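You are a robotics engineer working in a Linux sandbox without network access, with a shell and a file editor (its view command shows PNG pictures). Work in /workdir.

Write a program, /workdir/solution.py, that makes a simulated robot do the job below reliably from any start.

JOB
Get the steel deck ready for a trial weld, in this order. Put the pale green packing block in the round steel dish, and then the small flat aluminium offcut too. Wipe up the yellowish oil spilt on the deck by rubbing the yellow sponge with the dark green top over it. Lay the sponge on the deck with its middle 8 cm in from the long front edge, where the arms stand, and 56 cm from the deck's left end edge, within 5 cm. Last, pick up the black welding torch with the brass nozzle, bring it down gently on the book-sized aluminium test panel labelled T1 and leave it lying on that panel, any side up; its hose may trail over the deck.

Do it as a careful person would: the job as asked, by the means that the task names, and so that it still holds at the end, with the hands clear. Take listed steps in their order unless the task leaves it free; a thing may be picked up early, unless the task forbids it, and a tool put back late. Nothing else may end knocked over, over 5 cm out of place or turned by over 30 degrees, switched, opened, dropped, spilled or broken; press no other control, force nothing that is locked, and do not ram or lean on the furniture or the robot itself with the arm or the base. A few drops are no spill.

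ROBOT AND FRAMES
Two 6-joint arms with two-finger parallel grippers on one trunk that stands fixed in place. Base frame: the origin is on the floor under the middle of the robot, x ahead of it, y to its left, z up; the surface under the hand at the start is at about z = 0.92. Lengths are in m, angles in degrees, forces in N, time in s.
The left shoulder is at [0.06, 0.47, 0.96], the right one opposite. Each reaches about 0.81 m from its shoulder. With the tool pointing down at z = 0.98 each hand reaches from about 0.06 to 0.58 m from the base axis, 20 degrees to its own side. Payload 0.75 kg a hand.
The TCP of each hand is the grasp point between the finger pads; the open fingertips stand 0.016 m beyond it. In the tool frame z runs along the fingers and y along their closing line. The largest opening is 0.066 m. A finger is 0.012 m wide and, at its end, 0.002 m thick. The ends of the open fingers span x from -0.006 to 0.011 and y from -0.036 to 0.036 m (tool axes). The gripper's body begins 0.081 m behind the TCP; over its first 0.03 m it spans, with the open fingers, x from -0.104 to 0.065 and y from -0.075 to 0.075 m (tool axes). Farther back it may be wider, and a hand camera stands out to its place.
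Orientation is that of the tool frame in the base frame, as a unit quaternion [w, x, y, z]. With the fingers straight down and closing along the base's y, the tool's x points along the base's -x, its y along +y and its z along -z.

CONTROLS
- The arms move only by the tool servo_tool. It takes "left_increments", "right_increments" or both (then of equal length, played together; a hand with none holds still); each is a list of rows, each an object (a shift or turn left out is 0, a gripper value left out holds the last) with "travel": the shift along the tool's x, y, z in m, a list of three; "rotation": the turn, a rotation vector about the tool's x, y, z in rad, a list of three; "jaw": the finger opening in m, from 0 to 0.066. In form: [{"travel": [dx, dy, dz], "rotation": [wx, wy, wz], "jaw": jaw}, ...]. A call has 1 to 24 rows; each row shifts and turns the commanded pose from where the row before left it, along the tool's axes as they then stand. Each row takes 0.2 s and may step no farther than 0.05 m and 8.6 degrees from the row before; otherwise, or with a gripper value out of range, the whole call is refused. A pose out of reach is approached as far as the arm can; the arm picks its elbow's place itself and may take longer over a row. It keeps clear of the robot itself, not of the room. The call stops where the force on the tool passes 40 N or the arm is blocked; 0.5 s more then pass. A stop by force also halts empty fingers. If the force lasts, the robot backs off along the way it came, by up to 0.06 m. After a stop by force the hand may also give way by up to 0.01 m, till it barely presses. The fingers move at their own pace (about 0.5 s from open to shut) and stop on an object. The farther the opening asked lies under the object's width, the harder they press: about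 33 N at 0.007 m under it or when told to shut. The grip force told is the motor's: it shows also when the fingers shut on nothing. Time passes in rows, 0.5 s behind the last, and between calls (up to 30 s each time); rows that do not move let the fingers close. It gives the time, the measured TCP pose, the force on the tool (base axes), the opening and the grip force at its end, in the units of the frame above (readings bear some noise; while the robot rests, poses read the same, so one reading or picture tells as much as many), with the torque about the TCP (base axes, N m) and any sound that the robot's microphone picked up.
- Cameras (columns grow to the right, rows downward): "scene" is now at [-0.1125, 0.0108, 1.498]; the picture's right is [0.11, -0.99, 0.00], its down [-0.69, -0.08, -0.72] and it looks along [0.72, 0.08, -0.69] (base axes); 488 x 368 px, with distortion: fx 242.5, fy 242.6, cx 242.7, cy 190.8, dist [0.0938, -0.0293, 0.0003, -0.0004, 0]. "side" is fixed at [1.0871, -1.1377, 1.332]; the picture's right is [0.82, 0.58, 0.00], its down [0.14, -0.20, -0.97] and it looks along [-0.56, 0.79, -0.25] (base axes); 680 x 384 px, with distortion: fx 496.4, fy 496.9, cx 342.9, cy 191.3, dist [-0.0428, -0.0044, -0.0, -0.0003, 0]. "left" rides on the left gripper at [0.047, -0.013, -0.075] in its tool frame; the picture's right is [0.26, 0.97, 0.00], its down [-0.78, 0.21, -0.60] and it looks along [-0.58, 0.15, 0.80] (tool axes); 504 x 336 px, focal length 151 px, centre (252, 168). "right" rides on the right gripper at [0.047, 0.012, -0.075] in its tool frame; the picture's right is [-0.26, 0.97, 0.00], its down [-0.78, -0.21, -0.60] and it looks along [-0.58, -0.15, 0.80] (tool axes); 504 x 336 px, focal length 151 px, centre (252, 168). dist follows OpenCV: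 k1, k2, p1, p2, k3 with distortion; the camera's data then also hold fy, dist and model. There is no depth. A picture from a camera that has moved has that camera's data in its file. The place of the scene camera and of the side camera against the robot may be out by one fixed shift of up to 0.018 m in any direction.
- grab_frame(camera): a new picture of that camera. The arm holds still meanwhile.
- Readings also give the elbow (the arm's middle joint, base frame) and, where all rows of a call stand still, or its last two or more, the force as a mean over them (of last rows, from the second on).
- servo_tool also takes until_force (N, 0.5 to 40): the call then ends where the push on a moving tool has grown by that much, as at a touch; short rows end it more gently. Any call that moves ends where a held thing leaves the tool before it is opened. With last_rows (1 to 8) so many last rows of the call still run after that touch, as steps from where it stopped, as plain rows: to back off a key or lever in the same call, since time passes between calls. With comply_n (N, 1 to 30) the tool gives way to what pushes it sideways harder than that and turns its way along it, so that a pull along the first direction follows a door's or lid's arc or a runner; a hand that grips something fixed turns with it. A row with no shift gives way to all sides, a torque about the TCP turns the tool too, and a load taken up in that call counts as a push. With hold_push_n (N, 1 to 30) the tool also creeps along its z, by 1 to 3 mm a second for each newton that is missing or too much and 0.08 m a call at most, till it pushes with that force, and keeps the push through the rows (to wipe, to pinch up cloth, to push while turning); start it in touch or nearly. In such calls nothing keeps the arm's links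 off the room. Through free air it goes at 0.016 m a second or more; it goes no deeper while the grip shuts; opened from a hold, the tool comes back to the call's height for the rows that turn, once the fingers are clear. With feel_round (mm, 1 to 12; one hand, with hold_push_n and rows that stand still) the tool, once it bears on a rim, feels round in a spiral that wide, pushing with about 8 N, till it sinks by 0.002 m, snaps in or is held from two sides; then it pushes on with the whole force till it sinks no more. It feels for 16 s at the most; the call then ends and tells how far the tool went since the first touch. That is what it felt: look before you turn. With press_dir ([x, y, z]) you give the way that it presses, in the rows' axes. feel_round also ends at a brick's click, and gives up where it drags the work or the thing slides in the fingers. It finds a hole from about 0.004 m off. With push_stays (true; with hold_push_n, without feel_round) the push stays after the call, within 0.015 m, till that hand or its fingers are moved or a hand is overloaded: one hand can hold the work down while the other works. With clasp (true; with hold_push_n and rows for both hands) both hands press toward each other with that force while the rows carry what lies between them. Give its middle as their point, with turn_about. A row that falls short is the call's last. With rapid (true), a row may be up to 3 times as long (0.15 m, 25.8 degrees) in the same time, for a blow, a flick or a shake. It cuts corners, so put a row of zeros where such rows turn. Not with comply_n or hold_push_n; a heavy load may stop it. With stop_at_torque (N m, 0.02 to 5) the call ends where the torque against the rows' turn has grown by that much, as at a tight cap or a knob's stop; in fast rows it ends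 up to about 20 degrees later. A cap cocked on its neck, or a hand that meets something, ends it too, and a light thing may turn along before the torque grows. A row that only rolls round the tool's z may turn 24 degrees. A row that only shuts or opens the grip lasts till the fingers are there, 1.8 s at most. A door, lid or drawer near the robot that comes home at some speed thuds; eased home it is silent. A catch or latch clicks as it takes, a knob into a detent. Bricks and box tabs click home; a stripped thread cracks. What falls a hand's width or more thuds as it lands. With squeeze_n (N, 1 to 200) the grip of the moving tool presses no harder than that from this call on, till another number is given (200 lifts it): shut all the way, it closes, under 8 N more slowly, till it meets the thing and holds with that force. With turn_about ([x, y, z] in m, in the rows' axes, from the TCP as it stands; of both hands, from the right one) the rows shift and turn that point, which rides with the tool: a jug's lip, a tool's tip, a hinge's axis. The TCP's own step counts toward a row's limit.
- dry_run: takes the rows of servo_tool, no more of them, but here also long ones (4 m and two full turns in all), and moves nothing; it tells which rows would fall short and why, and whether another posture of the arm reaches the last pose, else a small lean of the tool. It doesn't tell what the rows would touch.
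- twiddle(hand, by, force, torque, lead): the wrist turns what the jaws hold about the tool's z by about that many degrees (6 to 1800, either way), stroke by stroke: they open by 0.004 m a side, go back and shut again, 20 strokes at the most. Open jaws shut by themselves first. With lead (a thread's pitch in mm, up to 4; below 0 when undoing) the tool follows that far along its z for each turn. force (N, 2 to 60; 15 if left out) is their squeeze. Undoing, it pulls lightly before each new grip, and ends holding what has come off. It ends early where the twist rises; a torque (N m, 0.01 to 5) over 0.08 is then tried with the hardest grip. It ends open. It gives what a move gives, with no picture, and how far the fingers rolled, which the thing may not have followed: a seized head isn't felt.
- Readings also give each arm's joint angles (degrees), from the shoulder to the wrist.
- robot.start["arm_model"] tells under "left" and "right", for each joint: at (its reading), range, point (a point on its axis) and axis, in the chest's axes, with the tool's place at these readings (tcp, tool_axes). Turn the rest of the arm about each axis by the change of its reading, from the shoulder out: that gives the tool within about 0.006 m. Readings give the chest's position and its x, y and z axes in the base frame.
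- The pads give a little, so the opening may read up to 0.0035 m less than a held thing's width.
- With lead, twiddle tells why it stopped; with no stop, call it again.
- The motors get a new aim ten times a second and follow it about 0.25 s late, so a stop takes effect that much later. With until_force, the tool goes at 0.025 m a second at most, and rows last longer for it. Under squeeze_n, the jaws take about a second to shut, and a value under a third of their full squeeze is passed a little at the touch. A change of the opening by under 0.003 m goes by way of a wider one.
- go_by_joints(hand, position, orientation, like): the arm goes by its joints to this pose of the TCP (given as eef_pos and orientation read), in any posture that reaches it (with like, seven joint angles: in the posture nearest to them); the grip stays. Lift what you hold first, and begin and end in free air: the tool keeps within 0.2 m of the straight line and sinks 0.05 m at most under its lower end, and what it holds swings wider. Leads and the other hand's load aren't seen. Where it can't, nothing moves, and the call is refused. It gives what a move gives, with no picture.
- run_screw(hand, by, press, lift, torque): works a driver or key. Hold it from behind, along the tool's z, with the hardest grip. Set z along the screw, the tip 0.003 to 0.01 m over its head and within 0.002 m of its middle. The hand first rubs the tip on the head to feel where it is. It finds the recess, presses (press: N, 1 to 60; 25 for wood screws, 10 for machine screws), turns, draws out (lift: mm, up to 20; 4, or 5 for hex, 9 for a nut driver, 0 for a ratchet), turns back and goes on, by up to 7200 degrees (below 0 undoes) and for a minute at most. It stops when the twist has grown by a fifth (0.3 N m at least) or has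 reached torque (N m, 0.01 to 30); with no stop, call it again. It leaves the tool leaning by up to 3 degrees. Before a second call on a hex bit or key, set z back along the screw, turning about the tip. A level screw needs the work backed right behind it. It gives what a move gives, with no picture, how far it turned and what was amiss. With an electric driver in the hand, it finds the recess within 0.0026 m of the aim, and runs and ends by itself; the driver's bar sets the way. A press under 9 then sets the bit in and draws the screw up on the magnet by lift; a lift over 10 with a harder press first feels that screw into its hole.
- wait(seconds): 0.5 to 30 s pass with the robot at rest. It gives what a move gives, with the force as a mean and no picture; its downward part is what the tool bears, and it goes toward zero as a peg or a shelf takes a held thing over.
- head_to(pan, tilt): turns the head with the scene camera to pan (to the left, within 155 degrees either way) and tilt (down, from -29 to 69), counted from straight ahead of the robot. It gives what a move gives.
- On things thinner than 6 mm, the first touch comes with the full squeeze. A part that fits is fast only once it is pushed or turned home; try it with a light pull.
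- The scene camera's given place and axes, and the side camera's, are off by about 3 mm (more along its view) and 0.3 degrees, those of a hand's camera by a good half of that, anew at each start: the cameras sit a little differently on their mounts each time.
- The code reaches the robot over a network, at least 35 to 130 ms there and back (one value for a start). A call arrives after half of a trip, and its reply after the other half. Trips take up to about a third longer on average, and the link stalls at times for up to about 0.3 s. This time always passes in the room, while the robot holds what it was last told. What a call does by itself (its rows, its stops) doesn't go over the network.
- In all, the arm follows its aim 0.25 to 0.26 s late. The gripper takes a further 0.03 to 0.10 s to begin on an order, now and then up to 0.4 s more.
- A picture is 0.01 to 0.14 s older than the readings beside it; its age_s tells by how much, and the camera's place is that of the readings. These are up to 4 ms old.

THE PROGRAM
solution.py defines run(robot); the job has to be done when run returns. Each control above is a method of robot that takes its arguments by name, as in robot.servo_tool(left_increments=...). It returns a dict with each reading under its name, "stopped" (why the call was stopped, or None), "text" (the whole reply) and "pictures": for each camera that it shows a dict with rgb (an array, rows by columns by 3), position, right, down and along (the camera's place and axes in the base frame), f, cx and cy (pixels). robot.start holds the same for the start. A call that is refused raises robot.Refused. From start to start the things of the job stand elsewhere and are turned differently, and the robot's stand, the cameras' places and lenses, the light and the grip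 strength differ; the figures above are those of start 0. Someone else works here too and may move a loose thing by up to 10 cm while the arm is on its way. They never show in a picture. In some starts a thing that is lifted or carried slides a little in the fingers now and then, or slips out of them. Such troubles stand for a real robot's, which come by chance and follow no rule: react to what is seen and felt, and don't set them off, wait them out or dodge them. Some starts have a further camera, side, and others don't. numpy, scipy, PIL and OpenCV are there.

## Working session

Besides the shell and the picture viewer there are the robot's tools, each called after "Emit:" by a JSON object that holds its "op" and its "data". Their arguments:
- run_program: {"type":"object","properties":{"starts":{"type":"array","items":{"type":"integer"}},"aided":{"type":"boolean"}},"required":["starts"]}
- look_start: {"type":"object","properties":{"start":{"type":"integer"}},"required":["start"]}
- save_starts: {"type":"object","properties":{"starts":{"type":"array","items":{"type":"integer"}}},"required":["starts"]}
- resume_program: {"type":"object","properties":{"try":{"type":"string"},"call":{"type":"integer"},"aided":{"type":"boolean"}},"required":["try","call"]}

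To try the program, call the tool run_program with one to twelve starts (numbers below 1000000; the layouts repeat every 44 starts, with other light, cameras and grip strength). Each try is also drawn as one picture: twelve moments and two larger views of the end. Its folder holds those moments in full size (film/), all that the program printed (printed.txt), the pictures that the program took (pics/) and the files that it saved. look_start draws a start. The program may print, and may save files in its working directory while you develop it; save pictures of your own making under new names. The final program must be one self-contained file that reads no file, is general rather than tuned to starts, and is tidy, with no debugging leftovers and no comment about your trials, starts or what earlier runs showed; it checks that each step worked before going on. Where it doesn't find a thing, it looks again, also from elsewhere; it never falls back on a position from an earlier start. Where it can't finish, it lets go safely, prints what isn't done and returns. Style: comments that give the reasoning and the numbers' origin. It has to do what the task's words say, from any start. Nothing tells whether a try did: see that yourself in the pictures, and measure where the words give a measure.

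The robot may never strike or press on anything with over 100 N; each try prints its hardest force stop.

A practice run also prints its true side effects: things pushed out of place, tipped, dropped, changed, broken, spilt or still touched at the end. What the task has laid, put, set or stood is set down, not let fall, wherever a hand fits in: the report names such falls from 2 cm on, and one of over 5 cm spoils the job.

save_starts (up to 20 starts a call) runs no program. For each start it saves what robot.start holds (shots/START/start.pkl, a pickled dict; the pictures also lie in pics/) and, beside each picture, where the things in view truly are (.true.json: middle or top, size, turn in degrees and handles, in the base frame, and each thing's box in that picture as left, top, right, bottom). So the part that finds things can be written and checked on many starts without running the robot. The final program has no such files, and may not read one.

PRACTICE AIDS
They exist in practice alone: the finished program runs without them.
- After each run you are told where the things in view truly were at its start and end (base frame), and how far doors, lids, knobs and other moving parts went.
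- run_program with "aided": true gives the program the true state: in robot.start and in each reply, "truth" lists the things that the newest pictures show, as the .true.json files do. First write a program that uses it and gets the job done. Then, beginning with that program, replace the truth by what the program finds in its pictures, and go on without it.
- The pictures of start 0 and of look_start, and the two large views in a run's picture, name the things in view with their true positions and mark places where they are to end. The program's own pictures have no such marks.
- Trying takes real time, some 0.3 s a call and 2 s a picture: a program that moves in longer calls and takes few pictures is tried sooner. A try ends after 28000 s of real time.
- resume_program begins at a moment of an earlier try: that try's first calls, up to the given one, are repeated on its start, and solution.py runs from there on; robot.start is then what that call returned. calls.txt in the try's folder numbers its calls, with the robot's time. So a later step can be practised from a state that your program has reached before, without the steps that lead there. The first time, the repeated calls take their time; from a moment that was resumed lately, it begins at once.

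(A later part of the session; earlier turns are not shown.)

```bash
cd /workdir; cat src/p8_cell*
```

```text
# ---------------------------------------------------------------- knowing where things are, and moving them

RELAY_COST = 4.0                # setting a thing down to take it anew, in units of Grip.strain
HEAD_POSES = ((0, 48), (25, 45), (-25, 45), (0, 60), (0, 33))       # pan and tilt; the first shows the whole deck
# The least score that counts as a find, midway between those of true and of chance matches.
ENOUGH = {"panel": 0.38, "dish": 0.42, "block": 0.55, "offcut": 0.72, "sponge": 0.72, "torch": 0.28}


class Cell:
    """The robot and what it knows of the deck."""

    def __init__(self, robot):
        self.robot = robot
        self.arms = {side: Arm(robot, side) for side in SIDES}
        self.known = {}             # name: pose
        self.head_corner = None     # the deck's front left corner, where the head camera saw it
        self.oil = None             # points of the spill, where the head camera saw them
        self.finished = set()       # the things that were last set down at their goal, and the oil once gone
        self.held_size = None       # of the thing last grasped, as it lay
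        self.failed_grips = []      # since the last one that held
        self.overview = None        # the head camera's last picture with the arms parked
        self.by_head = {}           # where that camera, uncorrected, saw things that haven't been handled since
        self.head_errors = []       # from there to where a hand saw them

    def things(self, *without):
        return [pose for name, pose in self.known.items() if name not in without]

    def level_at(self, points):
        """The height of what a thing lies on at these points."""
        z = np.full(np.shape(points)[:-1], DECK_Z)
        if "panel" in self.known:
            z[self.known["panel"].inside(points) > 0] = PANEL_Z
        if "dish" in self.known:
            z[np.linalg.norm((points - self.known["dish"].point)[..., :2], axis=-1) < DISH_RIM_RADIUS] = DISH_FLOOR_Z
        return z[()]

    def ground(self, points):
        """The same, but with the floor where they are off the deck's front edge."""
        return self.level_at(points) * (self.corner.local(points)[..., 0] > 0.01)

    def find(self, view, name, near=(0.5, 0.0), reach=0.75):
        """A thing's pose in a view, or None; and what the view tells of the hand's error."""
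        if name == "nozzle":
            torch = self.known["torch"]
            return find_nozzle(view, torch, self.level_at(torch.place(NOZZLE_AT))), None
        if name in ("panel", "dish"):
            score, pose = find_panel(view, self.corner) if name == "panel" else find_dish(view, near, reach)
            return (pose if score > ENOUGH[name] else None), None
        finder = {"block": find_block, "offcut": partial(find_offcut, ground=self.ground),
                  "sponge": find_sponge, "torch": find_torch}[name]
        best = (ENOUGH[name], None, None)
        by_dish = "dish" in self.known and gap(near, self.known["dish"].point) < reach + DISH_FLOOR_RADIUS
        for z in (DECK_Z, PANEL_Z) + ((DISH_FLOOR_Z,) if by_dish and name in ("block", "offcut") else ()):
            score, pose, *error = finder(view, z, near, reach)
            if pose is not None and (z == DISH_FLOOR_Z) == (self.level_at(pose.point) == DISH_FLOOR_Z):
                score -= 0.15 * (z != self.level_at(pose.point))
                if score > best[0]:
                    best = (score, pose, error[0] if error else None)
        return best[1:]

    def head_view(self):
        view = View(self.robot.grab_frame(camera="scene")["pictures"]["scene"])
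        view.eye += self.head_error
        for arm in self.arms.values():
            arm.hide_in(view)
        return view.balance()

    @property
    def head_error(self):
        return np.median(self.head_errors or [np.zeros(3)], axis=0)

    @property
    def corner(self):
        return Pose(self.head_corner.point + self.head_error, self.head_corner.yaw)

    def find_deck(self):
        """Looks for the deck's corner, which may lie outside the picture until the head is turned."""
        for pan, tilt in HEAD_POSES:
            self.robot.head_to(pan=pan, tilt=tilt)
            corner = find_corner(self.head_view())
            if corner is not None:
                self.head_corner = Pose(corner.point - self.head_error, corner.yaw)
                return
        raise Setback("can't see the deck's edges")

    def survey(self, *needed):
        """Parks the arms and looks over the deck, from other head poses too while something needed is missing."""
        for arm in self.arms.values():
            arm.park()
        if self.head_corner is None:
            self.find_deck()
        self.by_head = {}
        for pan, tilt in HEAD_POSES:
            self.robot.head_to(pan=pan, tilt=tilt)
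            view = self.head_view()
            if (pan, tilt) == HEAD_POSES[0]:
                self.overview = view
            for name in ("panel", "dish", "block", "sponge", "torch", "nozzle"):
                if name not in self.by_head and (name != "nozzle" or "torch" in self.by_head):
                    pose, _ = self.find(view, name)
                    if pose is not None:
                        self.known[name], self.by_head[name] = pose, pose.point - self.head_error
            if self.oil is None:
                # A spill is some 45 cm2; small patches of its colour are the fringes of other things.
                spills = [spots for spots in oil_spots(view, (0.5, 0.0), (0.25, 0.6), 0.06) if len(spots) > 100]
                self.oil = spills[0] - self.head_error if spills else None
            if self.oil is not None:
                self.by_head["oil"] = self.oil
            missing = [name for name in needed if name not in self.by_head]
            if not missing:
                if (pan, tilt) != HEAD_POSES[0]:
                    self.robot.head_to(pan=HEAD_POSES[0][0], tilt=HEAD_POSES[0][1])
                return
        raise Setback("can't see the " + " or the ".join(missing))

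    def glance(self, name):
        """Looks for a thing with the head, past the arms as they stand; returns its pose, or None."""
        pose, _ = self.find(self.head_view(), name)
        if pose is not None:
            self.known[name] = pose
        return pose

    def sight(self, arm, name, near=None, view=None, reach=0.13):
        """Looks from the hand for a thing that may have been moved by 0.1 m; returns its pose, or None."""
        near = self.known[name].point if near is None else near
        pose, error = self.find(view or arm.look(), name, near, reach)
        if pose is None:
            return None
        self.known[name] = pose
        if name == "sponge":                    # its outline is large and crisp enough to tell the lean
            arm.error += error
        # The head camera is off by up to 18 mm and the hand by 10; more means that the thing was moved.
        seen = self.by_head.pop(name, None)
        if seen is not None and gap(seen, pose.point) < 0.035:
            self.head_errors.append(at_height(pose.point - seen, 0.0))
        return pose

    def sight_again(self, arm, name):
        # Seen end on, the offcut may vanish in the glare. The last look then stands, and the grip tells the rest.
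        if self.sight(arm, name) is None and name != "offcut":
            raise Setback(f"the {name} isn't where it was")
        return self.known[name]

    def use(self, side):
        self.arms[SIDES[side == SIDES[0]]].park()
        return self.arms[side]

    def take(self, name, onward=None, drawback=None):
        """Grasps a thing. onward(grip) tells what the next move would then cost; for drawback, see relay_places.

        Returns the grip, and the cost above which the thing had better be set down and taken anew.
        """
        relays = self.relay_places(name, self.known[name].size, self.known[name].point, onward, drawback) if onward else []
        for _ in range(4):
            size, things = self.known[name].size, self.things(name)
            best = (np.inf, None, None, None)
            for strain, grip, pose in grips_for(name, self.known[name], things):
                # Leant another way, the hand also sees the thing from elsewhere.
                strain += sum(0.5 * (failed.side == grip.side and abs(failed.pitch - grip.pitch) < 0.2)
                              for failed in self.failed_grips)
                if strain < best[0]:
                    by_relay = RELAY_COST + easiest(grip.squared(), size, relays, things)[0]
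                    cost = strain + (min(onward(grip), by_relay) if onward else 0.0)
                    best = min(best, (cost, grip, pose, by_relay), key=lambda way: way[0])
            _, grip, planned, by_relay = best
            if grip is None:
                raise Setback(f"the {name} is out of reach")
            self.failed_grips.append(grip)
            arm, axes = self.use(grip.side), grip.axes(planned.yaw)
            arm.travel(grip.point(planned, grip.hold.jaw) - 0.075 * axes[:, 2], axes, JAW_OPEN)
            pose = self.sight_again(arm, name)
            if gap(pose.point, planned.point) < 0.03 and abs(wrap(pose.yaw - planned.yaw, np.pi)) < 0.2:
                self.close_in(arm, grip, planned.yaw)
                self.failed_grips = []
                return grip, by_relay
            self.failed_grips.pop()
        raise Setback(f"the {name} doesn't stay in one place")

    def close_in(self, arm, grip, yaw):
        """Comes down on a thing that the hand has in sight, aiming anew on the way, and shuts on it."""
        name, hold = grip.name, grip.hold

        def aim():
            seen = self.known[name]
            pose = Pose(seen.point, yaw + wrap(seen.yaw - yaw, np.pi), seen.size)
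            return pose, grip.point(pose, hold.jaw), grip.axes(pose.yaw)

        # The sponge leaves the open fingers 3 mm a side, so it needs more looks, and closer ones.
        for back in (0.055, 0.035, 0.026) if name == "sponge" else (0.05,):
            before, point, axes = aim()
            arm.go(point - back * axes[:, 2], axes, stride=0.015)
            arm.settle(point - back * axes[:, 2], 0.0015, slack=0.0 if name == "sponge" else 0.01)
            if gap(self.sight_again(arm, name).point, before.point) > 0.02:
                raise Setback(f"the {name} has moved")
        pose, point, axes = aim()
        if name == "sponge":
            for back in (0.024, 0.017, 0.009, 0.0):
                arm.settle(point - back * axes[:, 2], 0.0015, 3)
                # Open fingers read 0.2 N at most, unless one has caught an edge and the sponge is rolling between them.
                if arm.grip_force > 0.45 and back:
                    raise Setback("a finger has caught the sponge's edge")
        else:
            above = point + (0.012 + min(pose.size[2], 0.016)) * UP
            arm.go(above, axes, hold.jaw, 0.01)
            arm.settle(above, slack=0.005)
            arm.lower(point[2], 7.0)
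        if arm.point[2] > point[2] + 0.011:
            raise Setback(f"the fingers didn't get down round the {name}")
        arm.shut(hold.shut_to * pose.size[1], hold.squeeze, pose)
        self.held_size = self.known.pop(name).size
        self.by_head.pop(name, None)
        # The pads give, so the opening may read 3.5 mm under the width.
        if not hold.shut_to and not -0.005 < arm.jaw - pose.size[1] < 0.003:
            raise Setback(f"the fingers have a poor hold of the {name}")

    def drag_free(self, name):
        """Presses on a thing that has fallen where the fingers don't get round it, and slides it to where they do."""
        thing, things = self.known[name], self.things(name)
        # The fingertips may stand any way round, and a little off its middle.
        spots = thing.place(lattice((-0.012, 0, 0.012), (-0.008, 0, 0.008), thing.size[2:]))
        ways = [(strain + 100 * gap(spot, thing.point), grip, top) for spot in spots for yaw in np.arange(4) * np.pi / 4
                for strain, grip, top in grips_for("top", Pose(spot, yaw), things)]
        if not ways:
            raise Setback(f"the {name} is out of reach")
        _, grip, top = min(ways, key=lambda way: way[0])
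        offset = top.point - thing.point
        arm, axes = self.use(grip.side), grip.axes(top.yaw)
        arm.travel(grip.point(top, 0.0) - 0.06 * axes[:, 2], axes, JAW_OPEN)
        thing = self.sight_again(arm, name)
        best = (np.inf, None)
        for shift in [way * heading(yaw) for way in (0.015, 0.03, 0.05, 0.08) for yaw in np.arange(12) * np.pi / 6]:
            moved = Pose(thing.point + shift, thing.yaw, thing.size)
            moved.point[2] = self.ground(moved.point)
            under = moved.place(footprint(thing.size, 0.008))
            # It is to end no higher than it lies, and flat on one level.
            if DECK_Z <= moved.point[2] <= thing.point[2] and (self.ground(under) == moved.point[2]).all():
                strains = [strain for strain, _, _ in grips_for(name, moved, things)] + [np.inf]
                best = min(best, (strains[0] + 20 * np.linalg.norm(shift), shift), key=lambda way: way[0])
        if best[1] is None:
            raise Setback(f"the {name} is hemmed in")
        point = grip.point(Pose(thing.point + offset, top.yaw), 0.0)
        arm.go(point + 0.025 * UP, axes, 0.0, 0.01)
        arm.settle(point + 0.025 * UP, 0.003, slack=0.005)
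        arm.lower(point[2])
        goal = arm.point + best[1]
        arm.shift(-0.004 * UP)                  # some 8 N, and the tips grip it better than the steel does
        arm.shift(best[1], 0.006)
        arm.settle(goal, 0.004, slack=0.03)
        arm.rise(arm.point[2] + 0.03, 0.01)
        self.known[name] = Pose(at_height(thing.point + best[1], self.level_at(thing.point + best[1])), thing.yaw, thing.size)

    def ceiling(self, start, end):
        """The height of the tallest thing that a load would pass over on this straight way."""
        return heights(self.things(), np.linspace(start, end, 30)[:, None] + footprint((0.12, 0.12))).max()

    def carry(self, grip, pose, clearance=0.025):
        """Takes the held thing to above a pose. It goes low and gently, in case it slips."""
        arm = self.arms[grip.side]
        point, axes = grip.point(pose, arm.jaw), grip.axes(pose.yaw)
        z = max(self.ceiling(arm.point, point), pose.point[2]) + point[2] - pose.point[2] + clearance
        arm.rise(z, 0.01)
        arm.go(drawn_in(arm.side, at_height(point, z + 0.012), axes), axes, stride=0.015)      # 12 mm for the sag
        arm.rise(z - 0.008, 0.01)

    def set_down(self, grip, pose):
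        """Lowers the held thing from above a pose till it touches, and lets go."""
        arm = self.arms[grip.side]
        point, axes = grip.point(pose, arm.jaw), grip.axes(pose.yaw)
        ground = heights(self.things(), pose.place(footprint(pose.size, 0.02))).max()
        above = at_height(point, max(ground, pose.point[2]) + point[2] - pose.point[2] + 0.018)
        arm.go(above, axes, stride=0.01)
        arm.settle(above, 0.003, slack=0.008)
        arm.lower(point[2])
        if arm.point[2] > point[2] + 0.018:
            raise Setback(f"the {grip.name} met something on its way down")
        self.known[grip.name] = Pose(pose.point + at_height(arm.point - point, 0.0), pose.yaw, pose.size)
        arm.release(min(pose.size[1] + 0.008, JAW_OPEN))

    def relay_places(self, name, size, near, onward, drawback):
        """Places on bare deck from which a hand can take a thing for what is next, with what that would cost.

        onward(grip) is the cost of that next move, and drawback(spots) counts against some places.
        """
        things, view, (least, most) = self.things(name), self.overview, HOLDS[name].pitches
        options = [Grip(name, side, np.radians(pitch)) for side in SIDES for pitch in np.arange(least, most + 1, 10)]
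        costs = np.minimum([onward(option) for option in options], 100.0)
        options = [(cost, option) for cost, option in zip(costs, options) if cost < costs.min() + 6]
        cluttered = ((np.abs(view.green) > 0.06) | (view.light < 0.5)).astype(np.float32)      # tools and hose
        oil = np.zeros((0, 3)) if self.oil is None or "oil" in self.finished else self.oil[::10] + self.head_error
        everywhere = lattice(np.arange(0.24, 0.56, 0.015), np.arange(-0.5, 0.4, 0.015), (DECK_Z,))
        places = []
        for yaw in np.radians(np.arange(0, 180, 15)):
            frame = Pose(np.zeros(3), yaw, size)
            area = everywhere[:, None] + frame.place(footprint(size, 0.015))
            spots = everywhere[(heights(things, area).max(1) == DECK_Z) & (self.corner.local(area)[..., 0].min(1) > 0.015)
                               & (sample(cluttered, view.project(area)).max(1) < 0.5)]
            # The next hand's fingers open to 20 mm beside it, and both hands may be 10 mm off.
            cost = sum(3.0 * (heights(things, spots[:, None] + frame.place(footprint(size, room))).max(1) > DECK_Z)
                       for room in (0.021, 0.027, 0.033))
            cost += 3 * np.linalg.norm(spots - near, axis=1) + (drawback(spots) if drawback else 0.0)
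            cost += 4 * (frame.inside(oil - spots[:, None]) > -0.012).any(1)
            taking = np.full(len(spots), np.inf)
            for next_cost, option in options:
                outward = np.arctan2(*(spots - SHOULDER[option.side])[:, 1::-1].T)
                for way in (yaw, yaw + np.pi):
                    faced = np.abs(wrap(way - outward)) < 1.45
                    taking[faced] = np.minimum(taking[faced], next_cost + option.strain(spots[faced], way, things))
            usable = taking < np.inf
            places += [(spots[usable], way, (cost + taking)[usable]) for way in (yaw, yaw + np.pi) if usable.any()]
        return places

    def stage(self, grip, size, onward, drawback=None):
        """Sets the held thing down where a hand can take it easily for what is next."""
        places = self.relay_places(grip.name, size, self.arms[grip.side].point, onward, drawback)
        _, pose = easiest(grip, size, places, self.things())
        if pose is None:
            raise Setback(f"no free place to set the {grip.name} down")
        self.carry(grip, pose)
        self.set_down(grip, pose)

    def let_go(self):
        """Whatever a hand still holds is brought down till it rests; then the hands open and rise."""
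        for arm in self.arms.values():
            if arm.load is not None:
                arm.load = None
                arm.lower(self.level_at(arm.point) + TIP_BEYOND_TCP + 0.01)
            if not arm.parked:
                arm.release()
```

```bash
cd /workdir; head -c 29000 src/p9_job*
```

```text
# ---------------------------------------------------------------- the job

SPONGE_GOAL = (0.08, -0.56, 0.0)    # from the deck's front left corner, as the job says


class Job(Cell):
    """Each step does one move from a new survey, and returns True once it sees that its work is done."""

    def __init__(self, robot):
        super().__init__(robot)
        self.mishap = None          # where a hand was when something last went wrong
        self.tries = Counter()      # of the moves that are varied, or given up, when they come round again

    def insist(self, step, *args, rounds=20):
        for _ in range(rounds):
            try:
                if step(*args):
                    return True
            except Setback as setback:
                print("Trying again:", setback)
                self.mishap = next((arm.point for arm in self.arms.values() if not arm.parked), None)
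                self.let_go()
        return False

    # ---- the block and the offcut

    def search_offcut(self):
        """The head camera barely shows the offcut, so a hand looks: where it should be, then round about."""
        panel = self.known["panel"]
        hints = [self.known.pop("offcut").point] if "offcut" in self.known else []
        hints += [point for point in (self.mishap, panel.point) if point is not None]
        # The glare that hides it moves with the camera, so no two searches look from the same places.
        self.tries["search"] += 1
        yaws = self.tries["search"] + np.arange(5) * 2 * np.pi / 5
        around = [hint + way * heading(yaw + 10 * way) for way in (0.06, 0.12) for hint in hints for yaw in yaws]
        for spot in hints + around:
            side = nearer_side(spot)
            # The picture is widest along the closing line, so that goes along the panel.
            axes = tool_axes(facing(side, Pose(spot, panel.yaw + np.pi / 2)).yaw)
            arm = self.use(side)
            arm.travel(drawn_in(side, at_height(spot, PANEL_Z + 0.12), axes), axes, JAW_OPEN)
            if self.sight(arm, "offcut", spot):
                return
        raise Setback("can't see the offcut")

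    def to_dish(self, grip):
        """The easiest place in the dish, with its cost: the block goes to one side, the offcut in the room beside it."""
        middle = at_height(self.known["dish"].point, DISH_FLOOR_Z)
        if grip.name == "block":
            places = [(middle + np.outer((0.016, -0.016), heading(yaw + np.pi / 2)), yaw, 0.0)
                      for yaw in np.radians(np.arange(0, 360, 20))]
            return easiest(grip.squared(), BLOCK_SIZE, places, self.things("block"))
        block = Pose(at_height(self.known["block"].point, DISH_FLOOR_Z), self.known["block"].yaw)
        along, across, _ = block.local(middle)
        # 45 mm between their middles leaves room for a finger. On top of the block is the last resort.
        spots = block.place([(along, np.copysign(0.045, across), 0), (along, np.copysign(0.04, across), 0), (0, 0, BLOCK_SIZE[2])])
        places = [(spots, block.yaw + flip, np.array([0.0, 1.0, 2 * RELAY_COST])) for flip in (0, np.pi)]
        return easiest(grip.squared(), OFFCUT_SIZE, places, self.things("offcut"))

    def in_dish(self, name):
        return gap(self.known[name].point, self.known["dish"].point) < DISH_FLOOR_RADIUS

    def put_in_dish(self, name):
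        self.survey("panel", "dish", *{name} - {"offcut"})
        if name == "offcut" and (name not in self.known or self.mishap is not None):
            self.search_offcut()
        self.mishap = None
        stuck = len(self.failed_grips) > 2 or not grips_for(name, self.known[name], self.things(name))
        # One that has fallen in is taken again and set down, if the fingers can be got round it.
        if self.in_dish(name) and (name in self.finished or stuck and self.tries["drag " + name] > 1):
            return True
        if stuck:
            self.tries["drag " + name] += 1
            self.failed_grips = []
            self.drag_free(name)
            return False

        def onward(grip):
            return self.to_dish(grip)[0]

        self.finished.discard(name)
        grip, by_relay = self.take(name, onward)
        grip, arm = grip.squared(), self.arms[grip.side]
        cost, pose = self.to_dish(grip)
        for _ in range(3):
            if pose is None or cost > by_relay:
                break
            # The camera looks ahead of the fingers; from a little behind, it shows the whole dish.
            self.carry(grip, Pose(pose.place((-0.07 * np.sin(grip.pitch), 0, 0)), pose.yaw, pose.size))
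            view = arm.look()
            if not (self.sight(arm, "dish", view=view) or self.glance("dish")):
                break
            if name == "offcut":
                self.sight(arm, "block", self.known["dish"].point, view)
            cost, better = self.to_dish(grip)
            if better is not None and cost <= by_relay + 2 and gap(better.point, pose.point) < 0.04:
                self.set_down(grip, better)
                self.finished.add(name)
                if name == "block":
                    return bool(self.sight(arm, name)) and self.in_dish(name)
                # Bright on bright steel, the offcut may not show. Then the spot where it touched down counts.
                view = arm.look()
                self.sight(arm, "dish", view=view)
                self.sight(arm, name, view=view, reach=0.015)
                return self.in_dish(name)
            pose = better
        self.stage(grip, self.held_size, onward)
        return False

    # ---- the sponge

    def nudge_sponge(self):
        """Pushes with shut fingers a sponge that can't stay as it lies.

        One on its side is tipped over, green up. One that is too far off to be
        taken crosswise is swung round till it points at the shoulder.
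        """
        side = nearer_side(self.known["sponge"].point)
        arm, outward = self.use(side), bearing(self.known["sponge"].point - SHOULDER[side])
        axes = tool_axes(outward, np.radians(35))
        arm.travel(drawn_in(side, self.known["sponge"].point + 0.1 * UP - 0.06 * heading(outward), axes), axes, JAW_OPEN)
        sponge = self.sight_again(arm, "sponge")
        if sponge.size == SPONGE_ON_SIDE:
            # It topples once its upper edge has gone 30 mm.
            tips = [sponge.place((0.0, across, 0.052)) for across in (0.05, 0.02, -0.005, -0.025)]
        else:
            sponge = facing(side, sponge)
            askew = wrap(sponge.yaw - outward)
            if abs(askew) < 0.4:
                raise Setback("the sponge is out of reach")
            # Pushed 30 mm from its middle, it pivots about as far on the other side. A tip
            # 10 mm above the deck pushes it too low to tip it over.
            pivot, flank = np.array([-0.03, 0.0, 0.0]), np.copysign(sponge.size[1] / 2, askew)
            tips = [sponge.place((0.03, flank + np.copysign(0.02, flank), 0.01))]
            for swung in np.linspace(0, np.clip(askew, -0.9, 0.9), 4):
                tips.append(Pose(sponge.place(pivot), sponge.yaw - swung).place((0.03, flank, 0.01) - pivot))
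        points = np.array(tips) - TIP_BEYOND_TCP * axes[:, 2]
        arm.go(points[0] + 0.04 * UP, axes, 0.0, 0.02)
        arm.go(points[0], stride=0.01)
        arm.settle(points[0], 0.003)
        for step in np.diff(points, axis=0):
            if arm.shift(step, 0.006):
                break
        arm.shift(0.01 * UP + (points[-2] - points[-1]) / 2, 0.015)

    def wipe(self, grip, size):
        """Rubs the held sponge over the oil until the head camera sees none left."""
        arm = self.arms[grip.side]
        spill = self.oil + self.head_error
        middle, left_over = spill.mean(0), spill
        for _ in range(4):
            _, poses = wipe_path(grip, size, left_over, self.things())
            if poses is None:
                break
            self.carry(grip, poses[0])
            start, axes = grip.point(poses[0], arm.jaw), grip.axes(poses[0].yaw)
            arm.go(start + 0.015 * UP, axes, stride=0.01)
            arm.lower(start[2])
            for pose in poses[1:]:
                arm.move(at_height(grip.point(pose, arm.jaw), arm.point[2]), axes, stride=0.012,
                         hold_push_n=3, press_dir=(-UP @ arm.aim_axes).tolist())
            # 0.18 m toward its own side, the hand is out of the head camera's way. It avoids having to
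            # go high. So near the shoulder it must stand steeper, which dips one end of the sponge.
            aside = min((middle + (ahead, np.copysign(0.18, SHOULDER[grip.side][1]), 0) for ahead in (0, 0.03, 0.06, 0.09)),
                        key=lambda spot: self.ceiling(middle, spot))
            steeper = max(grip.pitch - np.radians(35), 0.0)
            self.carry(grip.leant(-steeper), Pose(aside, poses[0].yaw), 0.025 + steeper * size[0] / 2)
            view = self.head_view()
            # A streak too thin for full colour still comes to a quarter of it.
            traces = [spots for spots in oil_spots(view, middle, (0.12, 0.12), 0.04)
                      if np.linalg.norm(spill - spots.mean(0), axis=1).min() < 0.02]
            if not traces and view.look_up(spill)[1].mean() > 0.9:
                self.finished.add("oil")
                self.carry(grip, poses[0])
                return
            left_over = np.vstack(traces or [spill])

    def wipe_and_lay(self):
        self.survey("oil", "sponge")
        goal, size = self.corner.place(SPONGE_GOAL), self.known["sponge"].size
        # On its side it wipes just as well, but it is to end lying flat.
        if ("sponge" in self.finished and size == SPONGE_ON_SIDE
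                or not grips_for("sponge", self.known["sponge"], self.things("sponge"))):
            self.nudge_sponge()
            return False
        # The job allows 50 mm; the rest is for the camera's error.
        if {"oil", "sponge"} <= self.finished and gap(self.known["sponge"].point, goal) < 0.03:
            return True

        def to_goal(grip):
            spots = goal + np.array([off * heading(yaw) for off in (0.0, 0.012, 0.024) for yaw in np.arange(6) * np.pi / 3])
            places = [(spots, yaw, 150 * np.linalg.norm(spots - goal, axis=1)) for yaw in np.radians(np.arange(0, 360, 20))]
            return easiest(grip.squared(), size, places, self.things("sponge"))

        costs = {}

        def onward(grip):
            key = (grip.side, grip.pitch, grip.offset, "oil" in self.finished)
            if key not in costs:
                costs[key] = to_goal(grip)[0]
                if "oil" not in self.finished:
                    rubbing, _ = wipe_path(grip.squared(), size, self.oil + self.head_error, self.things("sponge"))
                    costs[key] = rubbing + min(costs[key], 3 * RELAY_COST)
            # Taken near its end, or askew by its upper edge, it would work loose in the rubbing.
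            return costs[key] + ("oil" not in self.finished) * (200 * abs(grip.offset) + 60 * abs(grip.roll))

        def drawback(spots):
            """It is the hardest of the things to take, and belongs at its goal only after the wiping."""
            return RELAY_COST + 20.0 * ("oil" not in self.finished) * (np.linalg.norm(spots - goal, axis=1) < 0.065)

        self.finished.discard("sponge")
        grip, by_relay = self.take("sponge", onward, drawback)
        fit_to_wipe, grip, size = onward(grip) <= by_relay, grip.squared(), self.held_size
        if "oil" not in self.finished and fit_to_wipe:
            self.wipe(grip, size)
        _, pose = to_goal(grip)
        if "oil" in self.finished and pose is not None:
            self.carry(grip, pose)
            self.set_down(grip, pose)
            self.finished.add("sponge")
        else:
            self.stage(grip, size, onward, drawback)
        return False

    # ---- the torch

    def panel_spots(self):
        return self.known["panel"].place(lattice(np.arange(-0.12, 0.121, 0.005), np.arange(-0.07, 0.071, 0.005), PANEL_SIZE[2:]))

    def torch_margins(self, spots, yaw):
        """How far inside the panel the rings, the torch's middle and its nozzle's root are, with the handle at these spots."""
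        return [self.known["panel"].inside(spots + Pose(np.zeros(3), yaw).place(local))
                for local in (RINGS_AT, TORCH_MIDDLE_AT, NOZZLE_ROOT_AT)]

    def draw_torch_near(self):
        """Lifts the nozzle a little, draws the torch in by it, and lays the nozzle on the panel.

        That brings the handle within reach. Also, taken by the handle, the torch may turn nozzle
        down in the fingers, and a nozzle that was still on the deck would plough the light panel along.
        """
        panel, torch, spots = self.known["panel"], self.known["torch"], self.panel_spots()
        pulls = (spots - self.known["nozzle"].point) * (1, 1, 0)
        rings = torch.place(RINGS_AT) + pulls - SHOULDER[nearer_side(torch.point)]
        # The nozzle is to lie well inside. The handle trails behind as it now points: there it
        # should take an upright hand, as it does up to 0.5 m from the shoulder, and stay off the panel.
        drawback = (excess(0.05 - panel.inside(spots), 0.01) + 10 * np.linalg.norm(pulls, axis=1)
                    + excess(np.hypot(rings[:, 0], rings[:, 1]) - 0.5, 0.03)
                    + excess(panel.inside(torch.place((-HANDLE_SIZE[0] / 2, 0, 0)) + pulls) + 0.01, 0.01))
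        grip, _ = self.take("nozzle")
        del self.known["torch"]
        _, pose = easiest(grip, NOZZLE_SIZE, [(spots, self.arms[grip.side].yaw, drawback)], [panel])
        if pose is None:
            raise Setback("the panel is out of reach")
        self.carry(grip, pose, 0.035)           # the neck slopes down from the nozzle, and must clear the panel too
        self.set_down(grip, pose)

    def torch_places(self, torch, spring_back):
        """Places that keep the torch on the panel, also once the hose has taken back that share of the turn."""
        spots, places = self.panel_spots(), []
        for swing in np.radians(np.arange(-70, 71, 5)):
            drawback = abs(swing)
            for share in (1, 1 - spring_back):
                rings, middle, nozzle = self.torch_margins(spots, torch.yaw + share * swing)
                # The handle must bear. The light nozzle should too, but may stand out over the edge.
                drawback = (drawback + excess(0.015 - rings, 0.01) + excess(0.06 - middle, 0.025)
                            + np.clip(0.02 - nozzle, 0, 0.05) / 0.025)
            best = np.argsort(drawback)[:10]
            places.append((spots[best], torch.yaw + swing, drawback[best]))
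        return places

    def lay_torch(self):
        self.survey("panel", "torch", "nozzle")
        torch = self.known["torch"]
        rings, middle, nozzle = self.torch_margins(torch.point, torch.yaw)
        if "torch" in self.finished and rings > -0.01 and middle > 0.025 and (nozzle > -0.01 or self.tries["torch"] > 1):
            return True
        self.finished.discard("torch")
        ways = grips_for("torch", torch, self.things("torch", "nozzle"))
        if not ways or ways[0][0] > 6.5 or max(middle, self.known["panel"].inside(self.known["nozzle"].point)) < 0.005:
            self.draw_torch_near()
            return False
        grip, _ = self.take("torch")
        arm = self.arms[grip.side]
        del self.known["nozzle"]
        held = Pose(arm.point, arm.yaw)
        places = self.torch_places(held, 0.8 if self.tries["torch"] else 0.4)
        # The round handle may be rolled a little on the way.
        options = [grip.leant(0.0, roll) for roll in np.radians((-15, 0, 15))]
        (_, pose), grip = min(((easiest(option, HANDLE_SIZE, places, self.things()), option) for option in options),
                              key=lambda way: way[0][0] + 4 * abs(way[1].roll - grip.roll))
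        if pose is None:
            raise Setback("the panel is out of reach")
        # Turned too far and back again, the torch drags the hose round, which then has less to spring back.
        # It goes with its nozzle raised by 5 degrees, and lands with that 2 degrees down, so that nothing drops.
        beyond = np.clip(wrap(pose.yaw - held.yaw), -0.6, 0.6)
        for stop in (Pose(pose.place((0, 0.1 * beyond, 0)), pose.yaw + beyond), pose):
            self.carry(grip.leant(np.radians(-5)), stop, 0.04)
        self.set_down(grip.leant(np.radians(2)), pose)
        self.finished.add("torch")
        self.tries["torch"] += 1
        return False


def run(robot):
    job = Job(robot)
    steps = [("put the block in the dish", job.put_in_dish, "block"),
             ("put the offcut in the dish", job.put_in_dish, "offcut"),
             ("wipe up the oil and lay the sponge down", job.wipe_and_lay),
             ("lay the torch on the panel", job.lay_torch)]
    try:
        while steps and job.insist(*steps[0][1:]):
            steps.pop(0)
    except robot.Refused as refusal:
        print("A call was refused:", refusal)
    job.let_go()
    for words, *_ in steps:
        print("Not done:", words)
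    if not steps:
        print("All done.")
```

```bash
cd /workdir; cat dev/spy.py; cat dev/o.sh; cat dev/e14.py; ls runs | tail -30; ls runs/022_start133 | head -20
```

```text
# ======================= development only
import pickle as _pickle, time as _time
_out=open('out.txt','w')
def note(*a):
    print(*[np.round(x,4) if isinstance(x,(np.ndarray,float,np.floating)) else x for x in a],file=_out,flush=True)
np.set_printoptions(suppress=True,linewidth=200)
_arms={}
_init=Arm.__init__
def _ini(self,robot,side): _init(self,robot,side); _arms[side]=self
Arm.__init__=_ini
class Spy:
    def __init__(s,robot):
        s._r=robot;s.start=robot.start;s.Refused=robot.Refused;s.log=[];s.truth={};s.last=robot.start;s.n=0;s.tag='';s.upd(robot.start)
    def upd(s,r):
        for t in r.get('truth') or []: s.truth[t['name']]=t
    def __getattr__(s,k):
        f=getattr(s._r,k)
        def g(**kw):
            r=f(**kw);s.upd(r);s.n+=1
            if k=='grab_frame':
                c=kw['camera'];s.log.append(dict(tag=s.tag,n=s.n,cam=c,pic=r['pictures'][c],r={a:b for a,b in s.last.items() if a!='pictures'},truth=dict(s.truth),seen=r.get('truth')))
                note(f'  #{s.n} PIC {len(s.log)-1} {c} {s.tag}')
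            elif 'clock' in r:
                s.last=r
                for h in SIDES:
                    if h+'_increments' in kw or kw.get('hand')==h:
                        o={a:b for a,b in kw.items() if 'increments' not in a and a not in('press_dir','like','orientation','hand')}
                        q=r[h+'_orientation'];z=Rotation.from_quat([q[1],q[2],q[3],q[0]]).as_matrix()[:,2]
                        A=_arms.get(h)
                        d=f"d{np.round((np.array(r[h+'_eef_pos'])-A.aim)*1000).astype(int).tolist()} t{np.degrees(np.cross(A.aim_axes[:,2],z))[:2].round(1).tolist()}" if A else ''
                        note(f"  #{s.n} {r['clock']} {h[0]}{len(kw.get(h+'_increments',[]))} {o or ''} {r[h+'_eef_pos']} {d} F{np.round(r[h+'_contact_force']).astype(int).tolist()} e{r[h+'_joint angles'][3]:.0f} j{r[h+'_joint angles'][4]:.0f},{r[h+'_joint angles'][5]:.0f} w={r[h+'_gripper_width']} g={r[h+'_grasp_force']}",(r['stopped'] or '')[:200],*[l[:150] for l in r['text'].split('\n') if 'out of reach' in l],*[f'{a}={b}' for a,b in r.items() if 'sound' in a or 'heard' in a or 'microph' in a])
            return r
        return g
    def save(s):
        for e in s.log:
            e['pic']=dict(e['pic'])
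        _pickle.dump(s.log,open('log.pkl','wb'))
def _f(x):
    if isinstance(x,Pose): return f"P({x.point[0]:.3f},{x.point[1]:.3f},{x.point[2]:.3f},{np.degrees(wrap(x.yaw)):.0f}{'' if x.size is None else ' w%.0f'%(x.size[1]*1000)})"
    if isinstance(x,Grip): return f"G({x.name} {x.side} p{np.degrees(x.pitch):.0f} r{np.degrees(x.roll):.0f} o{x.offset*1000:.0f})"
    if isinstance(x,Arm): return x.side
    if isinstance(x,View) or callable(x): return '.'
    if isinstance(x,(tuple,list)): return '('+','.join(_f(y) for y in x)+')'
    if isinstance(x,(np.ndarray,float,np.floating)): return str(np.round(x,3))
    return str(x)
def _trace(cls,n):
    f=getattr(cls,n)
    def g(self,*a,**k):
        note('>',n,*[_f(x) for x in a]); old=self.robot.tag; self.robot.tag=n[:6]+':'+next((getattr(x,'name',x) for x in a if isinstance(x,(str,Grip))),'')
        try: r=f(self,*a,**k)
        except Setback as e:
            note('<!',n,e); raise
        finally: self.robot.tag=old
        if r is not None: note('<',n,_f(r))
        if n=='survey': note('   known',*[k+_f(v) for k,v in self.known.items()],'corner',_f(self.corner),'bias',_f(self.head_error),'oil',None if self.oil is None else (len(self.oil),_f(self.oil.mean(0))))
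        if n=='survey' and self.robot.truth: note('   truth',*[f"{k}{v.get('centre',v.get('top'))}{v.get('yaw','')}" for k,v in self.robot.truth.items()])
        return r
    setattr(cls,n,g)
for _n in('survey','glance','sight','take','close_in','carry','set_down','stage','let_go','drag_free'): _trace(Cell,_n)
for _n in('search_offcut','put_in_dish','nudge_sponge','wipe','wipe_and_lay','draw_torch_near','lay_torch'): _trace(Job,_n)
def _score(n):
    f=globals()[n]
    def g(view,*a,**k):
        r=f(view,*a,**k)
        if view.tcp is not None or r[0]<ENOUGH[n[5:]]+.06: note('     ',n,'%.2f'%r[0],_f(r[1]),*([np.degrees(r[2][:2]).round(1),round(r[2][2]*1000,1)] if len(r)>2 and r[2] is not None and view.tcp is not None else []))
        return r
    globals()[n]=g
for _n in('find_panel','find_dish','find_block','find_offcut','find_sponge','find_torch'): _score(_n)
_oil=oil_spots
def oil_spots(v,m,h,l):
    r=_oil(v,m,h,l); note('      oil',[(len(p),p.mean(0)[:2].round(3).tolist()) for p in r]); return r
_run=run
def run(robot):
    s=Spy(robot)
    try: _run(s)
    finally: s.save(); note('calls',s.n,'pics',len(s.log),'cpu',_time.process_time())
#!/bin/bash
# o.sh RUN FROM_PATTERN NLINES
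grep -v "^   truth\|^      oil" /workdir/runs/$1/out.txt | sed 's/squeeze_n/sq/; s/hold_push_n/push/' | awk -v p="$2" -v n="$3" -v k="${4:-1}" '$0~p{c++} c>=k&&m<n{print; m++}' | cut -c1-${5:-170}
def run(robot):
    job=Job(robot)
    job.survey('sponge','panel','dish')
    home=job.known['sponge']
    for rise,off in ((11,0),(7.5,-4),(14,4),(11,-6),(11,0),(7.5,-4),(7.5,0),(11,4),(7.5,-4)):
        HOLDS['sponge']=HOLDS['sponge']._replace(tip_rise=rise/1000,offsets=(off/1000,),roll=0)
        try:
            if 'sponge' not in job.known: job.survey('sponge')
            was=job.known['sponge']
            grip,_=job.take('sponge')
            arm=job.arms[grip.side];gs=[arm.grip_force];ws=[arm.jaw]
            here=Pose(at_height(arm.point-grip.offset*heading(arm.yaw),DECK_Z),arm.yaw,job.held_size)
            z=arm.point[2]
            try:
                arm.rise(z+0.035,0.01);gs.append(arm.grip_force)
                for s in (1,-1):
                    arm.shift(s*0.04*heading(arm.yaw+np.pi),0.015);gs.append(arm.grip_force)
                job.set_down(grip,here)
            finally:
                print(rise,off,'p%.0f'%np.degrees(grip.pitch),'z%.0f w%.0f'%((z-.92)*1000,ws[0]*1000),gs)
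        except Setback as e:
            print(rise,off,e);job.let_go();job.known.pop('sponge',None)
018_start98
019_start104
019_start105
019_start47
020_start104
020_start47
020_start90
021_start0
021_start16
021_start19
021_start3
021_start4
021_start9
022_start133
022_start137
022_start138
022_start139
022_start143
022_start145
022_start146
022_start147
022_start152
022_start153
022_start154
022_start156
023_start137
023_start139
023_start143
023_start152
024_start137
calls.txt
film
film.png
log.pkl
out.txt
pics
printed.txt
solution.py
```

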